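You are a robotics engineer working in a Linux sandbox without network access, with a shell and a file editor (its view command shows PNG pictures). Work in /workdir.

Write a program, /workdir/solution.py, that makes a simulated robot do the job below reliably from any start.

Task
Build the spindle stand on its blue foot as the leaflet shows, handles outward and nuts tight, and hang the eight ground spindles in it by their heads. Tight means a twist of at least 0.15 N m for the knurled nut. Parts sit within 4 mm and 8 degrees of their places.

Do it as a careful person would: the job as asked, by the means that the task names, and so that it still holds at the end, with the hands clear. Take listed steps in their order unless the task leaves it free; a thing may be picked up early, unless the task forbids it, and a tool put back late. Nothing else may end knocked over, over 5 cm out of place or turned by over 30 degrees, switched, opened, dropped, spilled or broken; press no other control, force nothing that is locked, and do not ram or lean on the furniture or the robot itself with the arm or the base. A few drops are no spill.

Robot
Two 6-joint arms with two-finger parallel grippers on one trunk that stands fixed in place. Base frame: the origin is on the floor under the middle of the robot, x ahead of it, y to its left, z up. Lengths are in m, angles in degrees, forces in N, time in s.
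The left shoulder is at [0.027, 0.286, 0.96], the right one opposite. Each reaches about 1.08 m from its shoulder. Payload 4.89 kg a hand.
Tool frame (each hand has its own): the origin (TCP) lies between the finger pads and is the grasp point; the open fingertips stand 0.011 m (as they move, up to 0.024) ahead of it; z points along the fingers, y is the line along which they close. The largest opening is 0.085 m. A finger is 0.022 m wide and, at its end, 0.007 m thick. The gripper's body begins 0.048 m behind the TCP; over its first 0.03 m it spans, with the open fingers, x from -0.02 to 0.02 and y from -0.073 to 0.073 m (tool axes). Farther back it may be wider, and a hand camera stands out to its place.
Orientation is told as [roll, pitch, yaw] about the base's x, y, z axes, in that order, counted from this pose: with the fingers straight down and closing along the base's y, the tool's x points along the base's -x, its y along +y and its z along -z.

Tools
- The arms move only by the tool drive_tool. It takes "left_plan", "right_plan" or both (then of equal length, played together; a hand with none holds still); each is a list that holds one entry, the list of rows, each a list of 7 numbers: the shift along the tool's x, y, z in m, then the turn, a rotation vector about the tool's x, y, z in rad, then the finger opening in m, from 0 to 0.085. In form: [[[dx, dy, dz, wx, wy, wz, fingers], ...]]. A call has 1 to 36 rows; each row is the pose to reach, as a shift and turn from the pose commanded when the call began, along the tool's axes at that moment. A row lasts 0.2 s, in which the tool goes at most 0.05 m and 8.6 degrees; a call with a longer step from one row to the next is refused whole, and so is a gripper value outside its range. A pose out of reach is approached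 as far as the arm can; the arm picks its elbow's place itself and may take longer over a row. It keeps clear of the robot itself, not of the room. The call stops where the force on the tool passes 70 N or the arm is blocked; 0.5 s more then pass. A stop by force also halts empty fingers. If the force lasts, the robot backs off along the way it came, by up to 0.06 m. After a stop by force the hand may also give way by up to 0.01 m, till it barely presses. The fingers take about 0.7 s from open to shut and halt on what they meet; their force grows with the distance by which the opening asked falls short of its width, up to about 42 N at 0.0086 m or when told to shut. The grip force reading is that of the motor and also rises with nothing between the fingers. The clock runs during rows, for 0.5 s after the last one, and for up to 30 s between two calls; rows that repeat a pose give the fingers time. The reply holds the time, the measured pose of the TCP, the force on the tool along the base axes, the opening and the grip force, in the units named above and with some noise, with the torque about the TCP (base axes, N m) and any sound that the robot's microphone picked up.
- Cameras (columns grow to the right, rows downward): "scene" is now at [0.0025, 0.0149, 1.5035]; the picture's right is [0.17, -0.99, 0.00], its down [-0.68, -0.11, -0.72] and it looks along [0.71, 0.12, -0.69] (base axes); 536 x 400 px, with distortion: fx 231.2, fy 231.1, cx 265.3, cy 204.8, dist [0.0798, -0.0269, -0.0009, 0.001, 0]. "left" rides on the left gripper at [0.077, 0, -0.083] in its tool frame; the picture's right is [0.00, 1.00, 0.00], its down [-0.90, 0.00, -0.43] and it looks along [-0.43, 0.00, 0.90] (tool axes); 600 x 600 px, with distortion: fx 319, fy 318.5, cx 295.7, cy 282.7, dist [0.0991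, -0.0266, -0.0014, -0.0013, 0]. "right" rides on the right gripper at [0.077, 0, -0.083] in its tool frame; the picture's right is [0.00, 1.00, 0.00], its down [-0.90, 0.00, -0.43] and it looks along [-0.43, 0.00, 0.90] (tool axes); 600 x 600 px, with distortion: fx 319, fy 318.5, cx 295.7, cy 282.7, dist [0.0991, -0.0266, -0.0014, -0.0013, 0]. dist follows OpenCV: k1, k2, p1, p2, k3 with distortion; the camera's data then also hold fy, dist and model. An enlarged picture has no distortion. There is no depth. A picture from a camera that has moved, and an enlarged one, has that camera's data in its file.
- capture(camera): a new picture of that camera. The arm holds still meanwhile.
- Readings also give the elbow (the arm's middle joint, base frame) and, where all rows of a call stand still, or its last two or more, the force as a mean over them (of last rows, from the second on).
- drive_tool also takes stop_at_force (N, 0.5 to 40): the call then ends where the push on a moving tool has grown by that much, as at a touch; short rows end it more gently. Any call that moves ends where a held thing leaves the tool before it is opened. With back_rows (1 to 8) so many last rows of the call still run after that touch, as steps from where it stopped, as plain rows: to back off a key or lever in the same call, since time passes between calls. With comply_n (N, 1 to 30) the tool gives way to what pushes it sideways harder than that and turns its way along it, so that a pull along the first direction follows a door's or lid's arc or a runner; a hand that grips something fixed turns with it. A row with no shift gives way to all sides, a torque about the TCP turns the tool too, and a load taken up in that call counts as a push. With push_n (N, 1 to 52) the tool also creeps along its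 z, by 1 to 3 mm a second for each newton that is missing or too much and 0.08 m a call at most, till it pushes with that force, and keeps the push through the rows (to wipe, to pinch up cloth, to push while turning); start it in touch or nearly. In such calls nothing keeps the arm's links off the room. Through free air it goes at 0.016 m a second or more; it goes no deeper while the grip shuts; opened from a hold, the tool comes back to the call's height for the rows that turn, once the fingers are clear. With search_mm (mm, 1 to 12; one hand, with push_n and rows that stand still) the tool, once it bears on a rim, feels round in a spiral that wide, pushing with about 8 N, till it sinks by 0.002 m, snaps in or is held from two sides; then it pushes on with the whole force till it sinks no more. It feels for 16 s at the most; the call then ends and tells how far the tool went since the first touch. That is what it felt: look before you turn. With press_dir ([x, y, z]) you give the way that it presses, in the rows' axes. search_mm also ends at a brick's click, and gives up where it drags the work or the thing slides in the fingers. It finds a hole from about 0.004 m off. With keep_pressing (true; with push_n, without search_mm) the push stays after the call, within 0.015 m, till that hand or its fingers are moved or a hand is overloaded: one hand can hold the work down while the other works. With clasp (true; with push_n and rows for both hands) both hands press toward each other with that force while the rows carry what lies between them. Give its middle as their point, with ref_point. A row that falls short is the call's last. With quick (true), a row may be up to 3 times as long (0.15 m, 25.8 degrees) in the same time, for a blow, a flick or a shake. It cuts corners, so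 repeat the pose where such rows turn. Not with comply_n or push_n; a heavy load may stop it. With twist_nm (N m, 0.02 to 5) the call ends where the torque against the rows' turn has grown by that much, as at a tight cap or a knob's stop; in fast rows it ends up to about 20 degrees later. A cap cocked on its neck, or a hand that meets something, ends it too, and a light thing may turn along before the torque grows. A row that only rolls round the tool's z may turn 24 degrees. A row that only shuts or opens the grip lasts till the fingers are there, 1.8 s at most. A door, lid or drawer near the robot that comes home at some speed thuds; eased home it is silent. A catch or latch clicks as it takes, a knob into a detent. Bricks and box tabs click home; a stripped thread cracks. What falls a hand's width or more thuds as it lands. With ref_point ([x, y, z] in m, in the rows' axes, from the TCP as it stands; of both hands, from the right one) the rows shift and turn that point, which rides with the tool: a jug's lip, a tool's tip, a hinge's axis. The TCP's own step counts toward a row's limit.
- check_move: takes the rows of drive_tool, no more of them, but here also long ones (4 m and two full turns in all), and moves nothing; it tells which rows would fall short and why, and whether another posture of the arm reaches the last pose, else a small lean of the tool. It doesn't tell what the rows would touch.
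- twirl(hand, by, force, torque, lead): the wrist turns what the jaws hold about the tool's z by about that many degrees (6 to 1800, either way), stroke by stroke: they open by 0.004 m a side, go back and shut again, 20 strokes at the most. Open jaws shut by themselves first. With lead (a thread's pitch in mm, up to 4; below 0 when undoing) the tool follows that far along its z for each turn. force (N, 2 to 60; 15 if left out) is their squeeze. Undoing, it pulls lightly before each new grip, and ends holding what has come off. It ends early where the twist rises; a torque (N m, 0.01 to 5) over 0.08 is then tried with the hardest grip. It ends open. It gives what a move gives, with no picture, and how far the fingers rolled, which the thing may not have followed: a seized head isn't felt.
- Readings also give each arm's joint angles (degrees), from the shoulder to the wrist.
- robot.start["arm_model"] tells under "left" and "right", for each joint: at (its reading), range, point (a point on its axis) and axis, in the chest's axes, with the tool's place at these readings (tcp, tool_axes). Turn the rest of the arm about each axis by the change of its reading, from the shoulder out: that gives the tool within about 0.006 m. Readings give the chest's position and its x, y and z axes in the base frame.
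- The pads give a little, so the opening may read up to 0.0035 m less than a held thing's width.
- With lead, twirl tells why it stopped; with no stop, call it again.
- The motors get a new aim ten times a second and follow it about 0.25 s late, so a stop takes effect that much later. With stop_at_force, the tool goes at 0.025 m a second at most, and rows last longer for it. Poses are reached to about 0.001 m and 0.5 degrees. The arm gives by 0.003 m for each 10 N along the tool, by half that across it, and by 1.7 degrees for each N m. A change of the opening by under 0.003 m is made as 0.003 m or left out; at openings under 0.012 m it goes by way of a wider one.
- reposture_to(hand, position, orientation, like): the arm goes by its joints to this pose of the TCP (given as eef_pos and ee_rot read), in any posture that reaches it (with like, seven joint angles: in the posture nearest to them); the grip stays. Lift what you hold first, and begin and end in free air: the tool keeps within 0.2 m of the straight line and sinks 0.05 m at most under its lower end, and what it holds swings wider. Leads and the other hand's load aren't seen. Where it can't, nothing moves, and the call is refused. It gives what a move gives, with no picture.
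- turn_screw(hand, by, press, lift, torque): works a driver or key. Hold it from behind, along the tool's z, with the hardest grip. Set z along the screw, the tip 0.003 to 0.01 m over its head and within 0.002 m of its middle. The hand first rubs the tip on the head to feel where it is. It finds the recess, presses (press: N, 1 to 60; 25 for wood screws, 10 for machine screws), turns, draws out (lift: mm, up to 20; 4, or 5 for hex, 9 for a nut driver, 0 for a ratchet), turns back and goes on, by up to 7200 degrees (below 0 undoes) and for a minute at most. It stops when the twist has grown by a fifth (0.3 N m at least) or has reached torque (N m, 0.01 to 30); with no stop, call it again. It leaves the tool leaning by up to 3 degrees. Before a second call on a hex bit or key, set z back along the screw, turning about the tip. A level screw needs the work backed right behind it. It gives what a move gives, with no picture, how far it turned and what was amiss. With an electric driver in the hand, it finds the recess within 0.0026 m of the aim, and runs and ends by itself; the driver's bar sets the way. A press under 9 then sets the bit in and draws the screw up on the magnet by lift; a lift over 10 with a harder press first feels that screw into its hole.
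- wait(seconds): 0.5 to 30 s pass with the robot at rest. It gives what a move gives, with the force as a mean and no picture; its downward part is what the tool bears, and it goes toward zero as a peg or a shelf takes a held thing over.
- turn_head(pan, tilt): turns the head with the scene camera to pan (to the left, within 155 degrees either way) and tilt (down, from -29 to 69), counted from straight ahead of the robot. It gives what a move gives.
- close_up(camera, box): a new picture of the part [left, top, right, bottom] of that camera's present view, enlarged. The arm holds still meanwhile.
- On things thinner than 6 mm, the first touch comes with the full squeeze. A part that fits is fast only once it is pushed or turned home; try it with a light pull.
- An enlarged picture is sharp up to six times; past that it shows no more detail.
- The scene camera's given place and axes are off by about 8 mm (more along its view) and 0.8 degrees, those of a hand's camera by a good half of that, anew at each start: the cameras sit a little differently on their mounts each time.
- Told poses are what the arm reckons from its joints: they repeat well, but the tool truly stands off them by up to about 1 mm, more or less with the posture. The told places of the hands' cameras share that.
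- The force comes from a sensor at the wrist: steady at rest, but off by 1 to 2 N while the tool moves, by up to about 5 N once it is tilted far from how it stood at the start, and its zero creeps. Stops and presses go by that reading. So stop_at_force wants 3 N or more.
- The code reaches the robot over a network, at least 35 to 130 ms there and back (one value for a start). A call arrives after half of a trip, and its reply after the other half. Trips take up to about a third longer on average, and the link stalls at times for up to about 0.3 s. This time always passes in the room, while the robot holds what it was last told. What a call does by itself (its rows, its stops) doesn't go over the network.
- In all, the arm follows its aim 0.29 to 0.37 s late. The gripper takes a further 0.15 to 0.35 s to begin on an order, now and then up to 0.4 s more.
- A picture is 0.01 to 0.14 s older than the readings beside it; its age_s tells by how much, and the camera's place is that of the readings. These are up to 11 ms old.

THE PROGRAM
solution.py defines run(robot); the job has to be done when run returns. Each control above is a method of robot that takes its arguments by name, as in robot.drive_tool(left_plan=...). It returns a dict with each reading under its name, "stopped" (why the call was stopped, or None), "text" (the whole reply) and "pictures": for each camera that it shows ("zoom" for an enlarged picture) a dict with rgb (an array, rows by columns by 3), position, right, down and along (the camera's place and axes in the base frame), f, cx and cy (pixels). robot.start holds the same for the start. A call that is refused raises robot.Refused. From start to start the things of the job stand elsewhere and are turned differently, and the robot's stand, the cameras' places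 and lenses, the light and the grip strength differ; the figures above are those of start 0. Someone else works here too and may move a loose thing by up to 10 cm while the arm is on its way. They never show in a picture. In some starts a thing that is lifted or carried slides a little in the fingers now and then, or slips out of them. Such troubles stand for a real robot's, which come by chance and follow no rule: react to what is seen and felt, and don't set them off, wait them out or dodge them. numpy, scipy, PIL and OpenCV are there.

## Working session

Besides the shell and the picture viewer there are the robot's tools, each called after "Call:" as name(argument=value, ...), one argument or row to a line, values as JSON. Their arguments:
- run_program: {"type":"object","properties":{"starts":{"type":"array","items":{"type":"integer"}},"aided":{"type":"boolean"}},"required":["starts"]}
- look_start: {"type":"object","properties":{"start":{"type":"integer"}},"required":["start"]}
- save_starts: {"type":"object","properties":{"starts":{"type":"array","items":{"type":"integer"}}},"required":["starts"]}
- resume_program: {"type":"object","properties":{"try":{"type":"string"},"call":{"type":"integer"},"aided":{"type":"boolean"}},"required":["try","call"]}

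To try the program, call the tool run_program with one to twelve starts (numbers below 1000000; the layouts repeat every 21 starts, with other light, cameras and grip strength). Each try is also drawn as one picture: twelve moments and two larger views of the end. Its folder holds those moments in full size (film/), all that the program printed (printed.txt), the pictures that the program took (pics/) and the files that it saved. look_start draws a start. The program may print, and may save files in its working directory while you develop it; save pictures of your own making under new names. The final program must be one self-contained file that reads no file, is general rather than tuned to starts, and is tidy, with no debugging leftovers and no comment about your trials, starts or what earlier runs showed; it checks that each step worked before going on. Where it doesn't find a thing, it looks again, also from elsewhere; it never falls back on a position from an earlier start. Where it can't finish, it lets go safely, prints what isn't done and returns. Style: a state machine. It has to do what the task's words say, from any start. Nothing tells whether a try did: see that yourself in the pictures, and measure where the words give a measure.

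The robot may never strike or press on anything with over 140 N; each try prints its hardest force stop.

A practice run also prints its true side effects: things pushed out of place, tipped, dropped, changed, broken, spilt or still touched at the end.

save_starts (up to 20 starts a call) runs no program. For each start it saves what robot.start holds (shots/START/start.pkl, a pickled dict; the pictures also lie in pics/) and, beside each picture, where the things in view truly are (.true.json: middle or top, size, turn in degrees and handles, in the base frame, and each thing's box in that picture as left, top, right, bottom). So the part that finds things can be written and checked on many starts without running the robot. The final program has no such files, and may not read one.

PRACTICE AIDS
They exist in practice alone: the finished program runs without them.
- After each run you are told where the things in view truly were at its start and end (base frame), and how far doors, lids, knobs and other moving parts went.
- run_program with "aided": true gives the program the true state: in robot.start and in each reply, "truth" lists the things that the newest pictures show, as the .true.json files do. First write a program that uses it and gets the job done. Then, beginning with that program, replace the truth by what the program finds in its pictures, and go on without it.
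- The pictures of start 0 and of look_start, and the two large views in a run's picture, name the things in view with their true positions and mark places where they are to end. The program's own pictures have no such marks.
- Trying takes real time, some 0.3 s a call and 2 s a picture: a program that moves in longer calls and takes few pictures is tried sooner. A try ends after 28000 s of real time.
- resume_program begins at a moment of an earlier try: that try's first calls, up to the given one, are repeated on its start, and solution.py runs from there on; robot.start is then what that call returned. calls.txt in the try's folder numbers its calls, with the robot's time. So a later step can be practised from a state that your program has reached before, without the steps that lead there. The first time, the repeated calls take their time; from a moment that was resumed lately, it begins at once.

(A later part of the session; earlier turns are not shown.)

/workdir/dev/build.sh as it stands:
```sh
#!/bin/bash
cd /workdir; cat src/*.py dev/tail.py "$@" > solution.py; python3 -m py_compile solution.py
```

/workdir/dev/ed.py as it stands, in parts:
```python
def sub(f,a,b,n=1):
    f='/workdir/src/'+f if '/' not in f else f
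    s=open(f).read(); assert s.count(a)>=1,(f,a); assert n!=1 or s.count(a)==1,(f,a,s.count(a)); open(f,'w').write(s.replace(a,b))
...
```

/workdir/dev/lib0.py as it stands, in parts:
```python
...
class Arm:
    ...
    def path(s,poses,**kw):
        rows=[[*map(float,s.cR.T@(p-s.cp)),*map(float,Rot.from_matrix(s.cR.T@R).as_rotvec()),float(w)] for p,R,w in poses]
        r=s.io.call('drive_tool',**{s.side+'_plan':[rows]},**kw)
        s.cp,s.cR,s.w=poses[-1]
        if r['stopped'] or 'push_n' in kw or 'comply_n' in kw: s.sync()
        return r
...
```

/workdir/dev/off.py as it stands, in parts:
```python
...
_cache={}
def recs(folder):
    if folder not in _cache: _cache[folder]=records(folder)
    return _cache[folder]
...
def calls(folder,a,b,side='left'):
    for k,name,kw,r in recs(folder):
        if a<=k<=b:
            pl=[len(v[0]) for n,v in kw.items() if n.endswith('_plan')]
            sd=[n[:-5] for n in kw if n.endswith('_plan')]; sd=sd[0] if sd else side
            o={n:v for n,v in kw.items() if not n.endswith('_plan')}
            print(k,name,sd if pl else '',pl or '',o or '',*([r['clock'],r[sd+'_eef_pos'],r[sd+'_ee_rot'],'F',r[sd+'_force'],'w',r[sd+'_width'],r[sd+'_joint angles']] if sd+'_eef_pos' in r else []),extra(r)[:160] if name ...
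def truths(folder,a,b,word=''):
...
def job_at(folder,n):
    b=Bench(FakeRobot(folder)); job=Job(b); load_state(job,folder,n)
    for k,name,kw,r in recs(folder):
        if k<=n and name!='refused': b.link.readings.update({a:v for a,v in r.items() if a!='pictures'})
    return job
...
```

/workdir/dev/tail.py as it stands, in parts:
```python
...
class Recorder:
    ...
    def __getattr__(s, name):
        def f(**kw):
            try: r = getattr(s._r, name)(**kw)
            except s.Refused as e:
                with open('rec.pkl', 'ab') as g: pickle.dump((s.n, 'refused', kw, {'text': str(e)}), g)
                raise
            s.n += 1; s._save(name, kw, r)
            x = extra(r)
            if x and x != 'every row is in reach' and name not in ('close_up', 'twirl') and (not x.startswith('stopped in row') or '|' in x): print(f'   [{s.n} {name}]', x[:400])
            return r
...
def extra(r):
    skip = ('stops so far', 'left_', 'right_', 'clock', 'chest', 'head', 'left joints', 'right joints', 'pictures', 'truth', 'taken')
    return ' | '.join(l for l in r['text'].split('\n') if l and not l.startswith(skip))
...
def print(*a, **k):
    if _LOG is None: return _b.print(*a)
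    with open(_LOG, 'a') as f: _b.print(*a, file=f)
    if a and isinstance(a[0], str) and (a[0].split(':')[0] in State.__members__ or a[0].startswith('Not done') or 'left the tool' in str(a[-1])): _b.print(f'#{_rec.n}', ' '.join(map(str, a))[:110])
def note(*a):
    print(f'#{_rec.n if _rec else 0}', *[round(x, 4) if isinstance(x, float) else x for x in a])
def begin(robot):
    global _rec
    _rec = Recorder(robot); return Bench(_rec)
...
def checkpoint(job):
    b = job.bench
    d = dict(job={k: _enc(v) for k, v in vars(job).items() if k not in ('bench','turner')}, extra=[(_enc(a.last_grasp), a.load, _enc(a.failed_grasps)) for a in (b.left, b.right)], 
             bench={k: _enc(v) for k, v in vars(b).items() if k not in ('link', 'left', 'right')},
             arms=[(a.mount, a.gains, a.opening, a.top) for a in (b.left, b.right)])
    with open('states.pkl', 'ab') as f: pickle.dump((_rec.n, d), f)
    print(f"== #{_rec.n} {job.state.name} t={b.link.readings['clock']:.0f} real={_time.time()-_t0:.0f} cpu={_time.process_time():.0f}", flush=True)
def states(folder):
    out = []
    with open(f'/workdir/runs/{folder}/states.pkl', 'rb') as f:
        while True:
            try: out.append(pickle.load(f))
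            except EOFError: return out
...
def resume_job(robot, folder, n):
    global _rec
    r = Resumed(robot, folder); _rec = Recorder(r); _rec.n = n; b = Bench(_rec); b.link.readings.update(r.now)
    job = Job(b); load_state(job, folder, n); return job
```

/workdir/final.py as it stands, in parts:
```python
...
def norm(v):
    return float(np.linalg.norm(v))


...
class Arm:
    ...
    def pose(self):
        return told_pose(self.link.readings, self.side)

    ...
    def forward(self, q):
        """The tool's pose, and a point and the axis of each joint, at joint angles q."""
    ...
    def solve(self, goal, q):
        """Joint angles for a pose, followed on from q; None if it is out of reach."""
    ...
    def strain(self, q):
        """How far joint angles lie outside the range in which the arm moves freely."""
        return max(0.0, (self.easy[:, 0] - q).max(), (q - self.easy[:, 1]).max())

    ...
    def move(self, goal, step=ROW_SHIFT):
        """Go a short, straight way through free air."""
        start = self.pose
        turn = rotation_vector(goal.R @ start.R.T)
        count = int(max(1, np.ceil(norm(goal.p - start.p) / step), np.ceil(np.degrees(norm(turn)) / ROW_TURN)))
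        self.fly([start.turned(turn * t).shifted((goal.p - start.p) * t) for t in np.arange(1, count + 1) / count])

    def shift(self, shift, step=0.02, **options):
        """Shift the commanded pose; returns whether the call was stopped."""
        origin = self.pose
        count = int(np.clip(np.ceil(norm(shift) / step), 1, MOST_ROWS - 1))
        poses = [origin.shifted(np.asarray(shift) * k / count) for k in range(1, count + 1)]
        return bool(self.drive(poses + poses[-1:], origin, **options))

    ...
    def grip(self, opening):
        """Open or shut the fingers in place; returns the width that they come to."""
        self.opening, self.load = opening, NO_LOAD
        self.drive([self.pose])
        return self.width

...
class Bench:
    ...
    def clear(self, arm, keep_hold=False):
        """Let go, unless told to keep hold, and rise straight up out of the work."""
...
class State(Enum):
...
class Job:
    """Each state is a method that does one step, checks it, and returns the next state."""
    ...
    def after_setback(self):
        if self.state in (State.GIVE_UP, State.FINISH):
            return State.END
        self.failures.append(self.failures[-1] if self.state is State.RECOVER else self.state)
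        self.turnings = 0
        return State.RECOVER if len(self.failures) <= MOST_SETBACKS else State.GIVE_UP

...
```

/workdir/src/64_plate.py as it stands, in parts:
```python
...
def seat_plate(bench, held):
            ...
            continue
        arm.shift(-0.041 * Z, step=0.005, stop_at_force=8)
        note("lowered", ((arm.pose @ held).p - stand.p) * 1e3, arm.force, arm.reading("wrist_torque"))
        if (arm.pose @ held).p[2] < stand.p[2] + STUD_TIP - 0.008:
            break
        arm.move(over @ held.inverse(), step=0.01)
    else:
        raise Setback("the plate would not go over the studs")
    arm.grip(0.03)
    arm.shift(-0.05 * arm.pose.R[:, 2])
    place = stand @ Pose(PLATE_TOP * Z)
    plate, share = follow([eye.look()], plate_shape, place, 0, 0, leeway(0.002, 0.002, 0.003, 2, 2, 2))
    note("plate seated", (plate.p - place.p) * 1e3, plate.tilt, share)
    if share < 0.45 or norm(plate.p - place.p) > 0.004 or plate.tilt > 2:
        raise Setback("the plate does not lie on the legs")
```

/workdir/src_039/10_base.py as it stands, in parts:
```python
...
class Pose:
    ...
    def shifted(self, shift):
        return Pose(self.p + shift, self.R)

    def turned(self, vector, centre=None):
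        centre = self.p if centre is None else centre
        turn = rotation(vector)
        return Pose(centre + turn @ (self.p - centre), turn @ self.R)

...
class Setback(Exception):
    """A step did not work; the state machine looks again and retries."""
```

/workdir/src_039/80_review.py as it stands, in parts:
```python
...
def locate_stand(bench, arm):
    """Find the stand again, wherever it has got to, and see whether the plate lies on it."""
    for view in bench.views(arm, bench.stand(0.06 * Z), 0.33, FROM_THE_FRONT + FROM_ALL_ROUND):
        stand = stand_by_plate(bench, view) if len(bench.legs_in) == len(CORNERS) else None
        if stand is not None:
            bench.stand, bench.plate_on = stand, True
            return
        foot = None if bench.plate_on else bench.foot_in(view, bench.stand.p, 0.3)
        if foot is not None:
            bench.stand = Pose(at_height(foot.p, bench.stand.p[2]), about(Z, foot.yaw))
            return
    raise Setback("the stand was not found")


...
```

```bash
cd /workdir && grep -n "def turned" -A4 src/10_base.py && python3 - <<'E'
exec(open('dev/ed.py').read())
sub('64_plate.py','''    arm.grip(0.03)
    arm.shift(-0.05 * arm.pose.R[:, 2])
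    place = stand''','''    arm.grip(0.03)
    # Tipping the fingers down as they draw back keeps the wrist from the end of its range.
    ahead = arm.pose.R[:, 2]
    arm.move(arm.pose.shifted(-0.05 * ahead).turned(np.radians(12) * np.cross(ahead, -Z)), step=0.0125)
    place = stand''')
sub('80_review.py','''            return
    raise Setback("the stand was not found")''','''            return
    if bench.plate_on and not bench.handles_on:
        bench.plate_on = False
        raise Setback("the plate no longer lies on the legs")
    raise Setback("the stand was not found")''')
E
python3 - <<'E'
exec(open('dev/off.py').read())
import re
out=[]
for p in sorted(glob.glob('runs/0[34]*/log.txt')):
    f=p.split('/')[1]
    if int(f[:3])<35 or not os.path.exists(f'runs/{f}/states.pkl'): continue
    for m in re.finditer(r'#(\d+) plate seated',open(p).read()):
        n=int(m[1]); b=job_at(f,n-2).bench; arm=b.left; P=arm.pose; ahead=P.R[:,2]; q=arm.joints; js=[]
        for t in (0,.25,.5,.75,1):
            q=arm.solve(P.shifted(-0.05*t*ahead).turned(t*np.radians(12)*np.cross(ahead,-Z)),q); js.append(np.degrees(q[3]))
        out.append((round(max(js),1),f,np.round(js,1),round(arm.strain(q),3),round(np.degrees(np.arcsin(-arm.forward(q)[0].R[2,2])),1)))
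    _cache.clear()
out.sort(key=lambda o:-o[0])
for o in out[:5]+out[-2:]: print(*o)
print('most strain',max(o[3] for o in out), len(out), np.degrees(arm.limits[3]))
E
cat > dev/plate.py <<'E'
def run(robot):
    job = Job(begin(robot))
    while job.state is not State.END and not job.bench.handles_on:
        checkpoint(job)
        try:
            job.state = getattr(job, job.state.name.lower())()
        except Exception as setback:
            note(setback if isinstance(setback, Setback) else __import__("traceback").format_exc())
            print(f"{job.state.name}: {setback}")
            job.state = job.after_setback()
E
dev/build.sh dev/plate.py
```

```text
100:    def turned(self, vector, centre=None):
101-        centre = self.p if centre is None else centre
102-        turn = rotation(vector)
103-        return Pose(centre + turn @ (self.p - centre), turn @ self.R)
104-
270.9 039_start136 [270.9 268.3 265.4 262.2 258.7] 0.0 11.1
270.1 039_start140 [270.1 268.7 267.  265.2 263.1] 0.0 11.0
270.0 044_start329 [270.  268.6 266.9 265.  262.9] 0.0 11.2
269.6 035_start120 [269.6 267.7 265.5 263.2 260.6] 0.0 11.5
269.4 040_start1001 [269.4 267.9 266.2 264.3 262.2] 0.0 11.1
61.9 035_start117 [37.4 44.5 50.9 56.7 61.9] 0.0 10.4
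54.3 035_start113 [30.1 37.  43.4 49.1 54.3] 0.0 11.2
most strain 0.0 46 [-66. 273.]
```

Call:
run_program(
  starts=[392,140,136,117],
  aided=true,
)

```text
start 392: the program ran to its end; ended at 353 s after 232 calls; force stops 0; side effects: none; picture: runs/052_start392/film.png
truly, at the start (base frame, m): stand foot middle [0.743, 0.229, 0.757], turned -84.0 degrees; hole plate middle [0.9, 0.576, 0.775], turned -85.0 degrees; lifting handle middle [0.723, 0.653, 0.754], turned 51.0 degrees; lifting handle middle [0.811, 0.493, 0.754], turned 172.0 degrees; stand leg middle [0.708, 0.023, 0.83], turned -96.0 degrees; stand leg middle [0.702, -0.037, 0.83], turned -96.0 degrees; stand leg middle [0.696, -0.097, 0.83], turned -96.0 degrees; stand leg middle [0.69, -0.156, 0.83], turned -96.0 degrees; ground spindle middle [0.829, 0.032, 0.772], turned -96.0 degrees; ground spindle middle [0.826, 0.001, 0.772], turned -96.0 degrees; ground spindle middle [0.823, -0.031, 0.772], turned -96.0 degrees; ground spindle middle [0.82, -0.063, 0.772], turned -96.0 degrees; ground spindle middle [0.816, -0.095, 0.772], turned -96.0 degrees; ground spindle middle [0.813, -0.127, 0.772], turned -96.0 degrees; ground spindle middle [0.81, -0.159, 0.772], turned -96.0 degrees; ground spindle middle [0.807, -0.19, 0.772], turned -96.0 degrees
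truly, at the end (base frame, m): stand foot middle [0.751, 0.241, 0.757], turned -90.0 degrees; hole plate middle [0.751, 0.24, 0.877], turned -90.0 degrees; lifting handle middle [0.75, 0.13, 0.884], turned -90.0 degrees; stand leg middle [0.801, 0.336, 0.824], turned 0.0 degrees; stand leg middle [0.801, 0.146, 0.824], turned 0.0 degrees; stand leg middle [0.701, 0.336, 0.824], turned 0.0 degrees; stand leg middle [0.701, 0.146, 0.824], turned -90.0 degrees; ground spindle middle [0.829, 0.032, 0.772], turned -96.0 degrees; ground spindle middle [0.826, 0.001, 0.772], turned -96.0 degrees; ground spindle middle [0.823, -0.031, 0.772], turned -96.0 degrees; ground spindle middle [0.82, -0.063, 0.772], turned -96.0 degrees; ground spindle middle [0.816, -0.095, 0.772], turned -96.0 degrees; ground spindle middle [0.813, -0.127, 0.772], turned -96.0 degrees; ground spindle middle [0.81, -0.159, 0.772], turned -96.0 degrees; ground spindle middle [0.807, -0.19, 0.772], turned -96.0 degrees; knurled nut middle [0.611, 0.062, 0.758], turned -141.0 degrees

start 140: the program ran to its end; ended at 373 s after 228 calls; force stops 0; side effects: none; picture: runs/052_start140/film.png
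truly, at the start (base frame, m): stand foot middle [0.743, 0.229, 0.757], turned -84.0 degrees; hole plate middle [0.9, 0.576, 0.775], turned -85.0 degrees; lifting handle middle [0.723, 0.653, 0.754], turned 51.0 degrees; lifting handle middle [0.811, 0.493, 0.754], turned 172.0 degrees; stand leg middle [0.708, 0.023, 0.83], turned -96.0 degrees; stand leg middle [0.702, -0.037, 0.83], turned -96.0 degrees; stand leg middle [0.696, -0.097, 0.83], turned -96.0 degrees; stand leg middle [0.69, -0.156, 0.83], turned -96.0 degrees; ground spindle middle [0.829, 0.032, 0.772], turned -96.0 degrees; ground spindle middle [0.826, 0.001, 0.772], turned -96.0 degrees; ground spindle middle [0.823, -0.031, 0.772], turned -96.0 degrees; ground spindle middle [0.82, -0.063, 0.772], turned -96.0 degrees; ground spindle middle [0.816, -0.095, 0.772], turned -96.0 degrees; ground spindle middle [0.813, -0.127, 0.772], turned -96.0 degrees; ground spindle middle [0.81, -0.159, 0.772], turned -96.0 degrees; ground spindle middle [0.807, -0.19, 0.772], turned -96.0 degrees
truly, at the end (base frame, m): stand foot middle [0.753, 0.242, 0.757], turned -90.0 degrees; hole plate middle [0.754, 0.243, 0.877], turned -90.0 degrees; lifting handle middle [0.753, 0.133, 0.884], turned -90.0 degrees; stand leg middle [0.804, 0.337, 0.824], turned 0.0 degrees; stand leg middle [0.803, 0.147, 0.824], turned 0.0 degrees; stand leg middle [0.704, 0.338, 0.824], turned 0.0 degrees; stand leg middle [0.703, 0.148, 0.824], turned -90.0 degrees; ground spindle middle [0.829, 0.032, 0.772], turned -96.0 degrees; ground spindle middle [0.826, 0.001, 0.772], turned -96.0 degrees; ground spindle middle [0.823, -0.031, 0.772], turned -96.0 degrees; ground spindle middle [0.82, -0.063, 0.772], turned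 -96.0 degrees; ground spindle middle [0.816, -0.095, 0.772], turned -96.0 degrees; ground spindle middle [0.813, -0.127, 0.772], turned -96.0 degrees; ground spindle middle [0.81, -0.159, 0.772], turned -96.0 degrees; ground spindle middle [0.807, -0.19, 0.772], turned -96.0 degrees; knurled nut middle [0.611, 0.062, 0.758], turned -141.0 degrees

start 136: the program ran to its end; ended at 379 s after 247 calls; force stops 0; side effects: none; picture: runs/052_start136/film.png
truly, at the start (base frame, m): stand foot middle [0.755, 0.131, 0.757], turned -87.0 degrees; hole plate middle [0.824, 0.461, 0.775], turned -88.0 degrees; lifting handle middle [0.614, 0.505, 0.754], turned 143.0 degrees; lifting handle middle [0.671, 0.351, 0.754], turned -82.0 degrees; stand leg middle [0.663, -0.093, 0.83], turned -93.0 degrees; stand leg middle [0.659, -0.153, 0.83], turned -93.0 degrees; stand leg middle [0.656, -0.213, 0.83], turned -93.0 degrees; stand leg middle [0.653, -0.273, 0.83], turned -93.0 degrees; ground spindle middle [0.784, -0.077, 0.772], turned -93.0 degrees; ground spindle middle [0.782, -0.109, 0.772], turned -93.0 degrees; ground spindle middle [0.78, -0.141, 0.772], turned -93.0 degrees; ground spindle middle [0.779, -0.173, 0.772], turned -93.0 degrees; ground spindle middle [0.777, -0.205, 0.772], turned -93.0 degrees; ground spindle middle [0.775, -0.237, 0.772], turned -93.0 degrees; ground spindle middle [0.774, -0.269, 0.772], turned -93.0 degrees; ground spindle middle [0.772, -0.301, 0.772], turned -93.0 degrees
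truly, at the end (base frame, m): stand foot middle [0.658, 0.138, 0.757], turned -81.0 degrees; hole plate middle [0.658, 0.138, 0.877], turned -82.0 degrees; lifting handle middle [0.674, 0.028, 0.884], turned -82.0 degrees; lifting handle middle [0.677, 0.353, 0.754], turned -82.0 degrees; stand leg middle [0.693, 0.239, 0.824], turned 9.0 degrees; stand leg middle [0.722, 0.051, 0.824], turned 9.0 degrees; stand leg middle [0.595, 0.224, 0.824], turned 9.0 degrees; stand leg middle [0.623, 0.036, 0.824], turned -81.0 degrees; ground spindle middle [0.784, -0.077, 0.772], turned -93.0 degrees; ground spindle middle [0.782, -0.109, 0.772], turned -93.0 degrees; ground spindle middle [0.78, -0.141, 0.772], turned -93.0 degrees; ground spindle middle [0.779, -0.173, 0.772], turned -93.0 degrees; ground spindle middle [0.777, -0.204, 0.772], turned -93.0 degrees; ground spindle middle [0.775, -0.236, 0.772], turned -93.0 degrees; ground spindle middle [0.774, -0.268, 0.772], turned -93.0 degrees; ground spindle middle [0.772, -0.3, 0.772], turned -93.0 degrees

start 117: the program ran to its end; ended at 430 s after 254 calls; force stops 0; side effects: none; picture: runs/052_start117/film.png
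truly, at the start (base frame, m): stand foot middle [0.711, 0.136, 0.757], turned 14.0 degrees; hole plate middle [0.804, 0.453, 0.775], turned -86.0 degrees; lifting handle middle [0.594, 0.546, 0.754], turned 14.0 degrees; lifting handle middle [0.658, 0.401, 0.754], turned 136.0 degrees; stand leg middle [0.651, -0.092, 0.83], turned -80.0 degrees; stand leg middle [0.661, -0.151, 0.83], turned -80.0 degrees; stand leg middle [0.671, -0.21, 0.83], turned -80.0 degrees; stand leg middle [0.681, -0.269, 0.83], turned -80.0 degrees; ground spindle middle [0.766, -0.05, 0.772], turned -80.0 degrees; ground spindle middle [0.771, -0.081, 0.772], turned -80.0 degrees; ground spindle middle [0.777, -0.113, 0.772], turned -80.0 degrees; ground spindle middle [0.782, -0.145, 0.772], turned -80.0 degrees; ground spindle middle [0.787, -0.176, 0.772], turned -80.0 degrees; ground spindle middle [0.793, -0.208, 0.772], turned -80.0 degrees; ground spindle middle [0.798, -0.239, 0.772], turned -80.0 degrees; ground spindle middle [0.803, -0.271, 0.772], turned -80.0 degrees
truly, at the end (base frame, m): stand foot middle [0.657, 0.134, 0.757], turned 96.0 degrees; hole plate middle [0.658, 0.134, 0.877], turned -84.0 degrees; lifting handle middle [0.669, 0.024, 0.884], turned -84.0 degrees; stand leg middle [0.698, 0.234, 0.824], turned 6.0 degrees; stand leg middle [0.717, 0.045, 0.824], turned 6.0 degrees; stand leg middle [0.598, 0.224, 0.824], turned 6.0 degrees; stand leg middle [0.617, 0.035, 0.824], turned -84.0 degrees; ground spindle middle [0.768, -0.05, 0.772], turned -81.0 degrees; ground spindle middle [0.773, -0.081, 0.772], turned -81.0 degrees; ground spindle middle [0.779, -0.113, 0.772], turned -81.0 degrees; ground spindle middle [0.784, -0.145, 0.772],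 turned -81.0 degrees; ground spindle middle [0.789, -0.176, 0.772], turned -81.0 degrees; ground spindle middle [0.794, -0.208, 0.772], turned -81.0 degrees; ground spindle middle [0.8, -0.239, 0.772], turned -81.0 degrees; ground spindle middle [0.805, -0.271, 0.772], turned -81.0 degrees; knurled nut middle [0.603, -0.061, 0.758], turned 144.0 degrees
```

```bash
cd /workdir && grep -c "out of reach" runs/052*/log.txt; python3 - <<'E'
exec(open('dev/off.py').read())
import re
for p in sorted(glob.glob('runs/052*/log.txt')):
    f=p.split('/')[1]; L=open(p).read(); R={k:r for k,name,kw,r in recs(f) if name!='refused'}
    for m in re.finditer(r'#(\d+) plate seated.*',L):
        n=int(m[1]); i=max(k for k,name,kw,r in recs(f) if k<n and name=='drive_tool'); j=max(k for k,name,kw,r in recs(f) if k<i and name=='drive_tool'); a,b=R[j],R[i]
        print(f,round(norm(np.array(a['left_eef_pos'])-b['left_eef_pos'])*1e3),'mm j4',a['left_joint angles'][4],b['left_joint angles'][4],m[0])
print([(k,d['job']['state']) for k,d in states('052_start392')][-3:])
E
cat > dev/r.py <<'E'
def run(robot):
    job = resume_job(robot, '052_start392', 232)
    assert job.state is State.SEAT_HANDLE
    while job.state is not State.END and len(job.bench.handles_on) < 2:
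        checkpoint(job)
        try:
            job.state = getattr(job, job.state.name.lower())()
        except Exception as setback:
            note(setback if isinstance(setback, Setback) else __import__("traceback").format_exc())
            print(f"{job.state.name}: {setback}")
            job.state = job.after_setback()
E
dev/build.sh dev/r.py
```

```text
runs/052_start117/log.txt:0
runs/052_start136/log.txt:0
runs/052_start140/log.txt:0
runs/052_start392/log.txt:0
052_start117 50 mm j4 265.4 253.2 #225 plate seated [0.0505 0.2767 0.7744] 0.2512 0.6193
052_start136 49 mm j4 268.8 256.2 #218 plate seated [-0.0648 -0.3229  0.8383] 0.1956 0.7727
052_start140 50 mm j4 270.6 264.3 #203 plate seated [ 0.4636  1.3403 -0.8677] 0.1417 0.7443
052_start392 50 mm j4 269.7 262.4 #206 plate seated [-0.4997 -0.1887  0.3507] 0.2574 0.7727
[(187, ('S', 'SEAT_PLATE')), (206, ('S', 'FETCH_HANDLE')), (223, ('S', 'SEAT_HANDLE'))]
```

Call:
resume_program(
  try="050_start392",
  call=234,
  aided=true,
)

```text
start 392: the program ran to its end; ended at 618 s after 149 calls; force stops 0; side effects: none; picture: runs/053_start392/film.png
truly, at the start (base frame, m): stand foot middle [0.743, 0.229, 0.757], turned -84.0 degrees; hole plate middle [0.9, 0.576, 0.775], turned -85.0 degrees; lifting handle middle [0.723, 0.653, 0.754], turned 51.0 degrees; lifting handle middle [0.811, 0.493, 0.754], turned 172.0 degrees; stand leg middle [0.708, 0.023, 0.83], turned -96.0 degrees; stand leg middle [0.702, -0.037, 0.83], turned -96.0 degrees; stand leg middle [0.696, -0.097, 0.83], turned -96.0 degrees; stand leg middle [0.69, -0.156, 0.83], turned -96.0 degrees; ground spindle middle [0.829, 0.032, 0.772], turned -96.0 degrees; ground spindle middle [0.826, 0.001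, 0.772], turned -96.0 degrees; ground spindle middle [0.823, -0.031, 0.772], turned -96.0 degrees; ground spindle middle [0.82, -0.063, 0.772], turned -96.0 degrees; ground spindle middle [0.816, -0.095, 0.772], turned -96.0 degrees; ground spindle middle [0.813, -0.127, 0.772], turned -96.0 degrees; ground spindle middle [0.81, -0.159, 0.772], turned -96.0 degrees; ground spindle middle [0.807, -0.19, 0.772], turned -96.0 degrees
truly, at the end (base frame, m): stand foot middle [0.752, 0.242, 0.757], turned -90.0 degrees; hole plate middle [0.751, 0.242, 0.877], turned -90.0 degrees; lifting handle middle [0.75, 0.132, 0.884], turned -90.0 degrees; lifting handle middle [0.751, 0.352, 0.885], turned 90.0 degrees; stand leg middle [0.802, 0.336, 0.824], turned 0.0 degrees; stand leg middle [0.801, 0.146, 0.824], turned 0.0 degrees; stand leg middle [0.702, 0.337, 0.824], turned 0.0 degrees; stand leg middle [0.701, 0.147, 0.824], turned -90.0 degrees; ground spindle middle [0.829, 0.032, 0.772], turned -96.0 degrees; ground spindle middle [0.826, 0.001, 0.772], turned -96.0 degrees; ground spindle middle [0.823, -0.031, 0.772], turned -96.0 degrees; ground spindle middle [0.82, -0.063, 0.772], turned -96.0 degrees; ground spindle middle [0.816, -0.095, 0.772], turned -96.0 degrees; ground spindle middle [0.813, -0.127, 0.772], turned -96.0 degrees; ground spindle middle [0.81, -0.159, 0.772], turned -96.0 degrees; ground spindle middle [0.807, -0.19, 0.772], turned -96.0 degrees
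#234 SEAT_HANDLE: the stand is no longer where it was
#251 RECOVER: the plate no longer lies on the legs
#299 SEAT_PLATE: the stand is no longer where it was
```

```bash
cd /workdir && grep "handle seated\|lowered" runs/053_start392/log.txt; python3 - <<'E'
exec(open('dev/off.py').read())
import re,collections
C=collections.Counter(); EX={}; SH=[]
for p in sorted(glob.glob('runs/0[345]*/log.txt')):
    f=p.split('/')[1]
    if int(f[:3]) not in (39,44,52) or not os.path.exists(f'runs/{f}/states.pkl'): continue
    S=[(k,d['job']['state'][1]) for k,d in states(f)]
    for k,name,kw,r in recs(f):
        if name in ('start','close_up','capture'): continue
        x=extra(r)
        if not x or x=='every row is in reach': continue
        st=[s for n,s in S if n<k][-1]
        key=(st,name,re.sub(r'-?\d+\.?\d*','N',x).replace('; the commanded pose is now the measured one','')[:125])
        C[key]+=1; EX[key]=(f,k)
    _cache.clear()
for key,c in sorted(C.items()): print(c,*key,EX[key] if c<6 else '')
E
```

```text
#324 lowered [ -0.4345   0.6587 106.0504] [-0.6  2.4  5.1] [-0.12  0.16 -0.18]
#349 lowered [ 0.2898 -0.315  -1.1954] [0.2 0.4 2.6] [-0.06 -0.15 -0.01]
#352 handle seated [ 0.1981  0.5782 -0.6232] 0.6904 0.7125
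#378 lowered [ 0.0414 -0.3797 -2.2294] [0.5 0.3 2.3] [ 0.   -0.12 -0.02]
#381 handle seated [ 0.2695 -0.2517 -0.4269] 1.4854 0.7215
23 FETCH_HANDLE drive_tool stopped in row N (left hand): the force on the tool changed by as much as was asked; the commanded pose now lies on the row's 
3 FETCH_NUT drive_tool stopped in row N (left hand): the held thing left the tool ('044_start329', 414)
1 HANG_SPINDLE drive_tool heard: thud | stopped in row N (left hand): the held thing left the tool ('044_start329', 804)
119 HANG_SPINDLE drive_tool stopped in row N (left hand): the force on the tool changed by as much as was asked; the commanded pose now lies on the row's 
1 HANG_SPINDLE drive_tool stopped in row N (left hand): the held thing left the tool ('044_start329', 992)
4 HANG_SPINDLE drive_tool the left tool went since the first touch: [N, N, N] ('039_start139', 996)
5 PASS_SPINDLE drive_tool stopped in row N (right hand): the held thing left the tool ('044_start328', 734)
4 PICK_UP_LEG drive_tool stopped in row N (left hand): the force on the tool changed by as much as was asked; the commanded pose now lies on the row's ('044_start334', 472)
1 PICK_UP_LEG drive_tool stopped in row N (left hand): the held thing left the tool ('044_start334', 414)
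1 PICK_UP_SPINDLE drive_tool stopped in row N (left hand): the force on the tool changed by as much as was asked; the commanded pose now lies on the row's ('044_start329', 867)
2 PICK_UP_SPINDLE drive_tool stopped in row N (right hand): the force on the tool changed by as much as was asked; the commanded pose now lies on the row' ('039_start143', 1276)
1 PICK_UP_SPINDLE drive_tool stopped in row N (right hand): the held thing left the tool ('039_start143', 809)
1 PLACE_FOOT drive_tool stopped in row N (left hand): the held thing left the tool ('039_start138', 45)
1 RECOVER drive_tool stopped in row N (left hand): the held thing left the tool ('044_start334', 357)
35 SEAT_HANDLE drive_tool stopped in row N (left hand): the force on the tool changed by as much as was asked; the commanded pose now lies on the row's 
1 SEAT_HANDLE drive_tool stopped in row N (left hand): the held thing left the tool ('039_start144', 245)
190 SEAT_LEG drive_tool stopped in row N (left hand): the force on the tool changed by as much as was asked; the commanded pose now lies on the row's 
2 SEAT_LEG drive_tool stopped in row N (left hand): the held thing left the tool ('044_start334', 224)
4 SEAT_LEG drive_tool the left tool went since the first touch: [N, N, N] ('052_start117', 156)
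3 SEAT_LEG drive_tool the left tool went since the first touch: [N, N, N] | stopped in row N (left hand): it sank and bears again, or is held from  ('044_start328', 188)
5 SEAT_PLATE drive_tool left hand out of reach, approached as far as the arm can: row N (row N: joint N at its end (N is at the shoulder); short by N ('044_start330', 217)
24 SEAT_PLATE drive_tool stopped in row N (left hand): the force on the tool changed by as much as was asked; the commanded pose now lies on the row's 
2 SET_NUT drive_tool heard: thud | stopped in row N (left hand): the held thing left the tool ('039_start131', 564)
101 SET_NUT drive_tool stopped in row N (left hand): the force on the tool changed by as much as was asked; the commanded pose now lies on the row's 
3 SET_NUT drive_tool stopped in row N (left hand): the held thing left the tool ('044_start334', 943)
96 TIGHTEN_NUT drive_tool stopped in row N (left hand): the torque grew by the amount asked 
192 TIGHTEN_NUT twirl fingers rolled: N | strokes: N 
96 TIGHTEN_NUT twirl fingers rolled: N | strokes: N | stopped: the twist at the wrist rose to the torque asked for 
55 TURN_NUT drive_tool stopped in row N (right hand): the force on the tool changed by as much as was asked; the commanded pose now lies on the row' 
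2 TURN_NUT drive_tool stopped in row N (right hand): the held thing left the tool ('039_start139', 623)
```

```bash
cd /workdir && python3 dev/final.py && cp final.py solution.py && wc -l solution.py && python3 -c "import ast;ast.parse(open('solution.py').read());print('ok')" && diff final_049.py solution.py; grep -n -i -E "trial|run [0-9]|start [0-9]|debug|todo|open\(|pickle|imwrite" solution.py | head -20
```

```text
unused in socket_shape {'eye'}
unused in block_shape {'eye'}
unused in hole_shape {'eye'}
unused in plate_shape {'eye'}
unused in head_face {'eye'}
never used: set()
undefined: set()
long lines: [] lines 3199
3199 solution.py
ok
2091c2091,2093
<     arm.shift(-0.05 * arm.pose.R[:, 2])
---
>     # Tipping the fingers down as they draw back keeps the wrist from the end of its range.
>     ahead = arm.pose.R[:, 2]
>     arm.move(arm.pose.shifted(-0.05 * ahead).turned(np.radians(12) * np.cross(ahead, -Z)), step=0.0125)
2811a2814,2816
>     if bench.plate_on and not bench.handles_on:
>         bench.plate_on = False
>         raise Setback("the plate no longer lies on the legs")
382:        trial, score = pose.turned(third * angle).shifted(nearer * unit(views[0].pose.p - pose.p)), 0.0
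384:            edges = model.placed(trial)
391:            best = (score.max(), trial.shifted(shifts[score.argmax()]))
435:    trials = (ups[:, None] @ np.array([about(Z, yaw) for yaw in range(0, 360, 8)])).reshape(-1, 3, 3)
438:        reaches = np.max([trials @ corner @ planes[:, :3].T for corner in corners], axis=0)
440:        best = Pose(middles[misfits.argmin()], trials[misfits.argmin()])
442:        trials = (nudges[:, None] @ trials[np.argsort(misfits)[:8]]).reshape(-1, 3, 3)
1452:        trials = middles[:, None] + np.outer([-0.5, 0.5], way) * rod.length
1454:            scores = silhouette(maps, rod.marks, trials[:, 0], trials[:, 1])
1455:            ends = trials[np.argsort(-scores)[:6]].mean(0)
1456:            trials = ends + spread * chance.normal(size=(200, 2, 3))
1566:def ways_into_the_open(bench, things, pose):
1585:    tips, ways = box_corners(0.011, 0.007, fingertip_lead(0), fingertip_lead(0)), ways_into_the_open(bench, things, pose)
```

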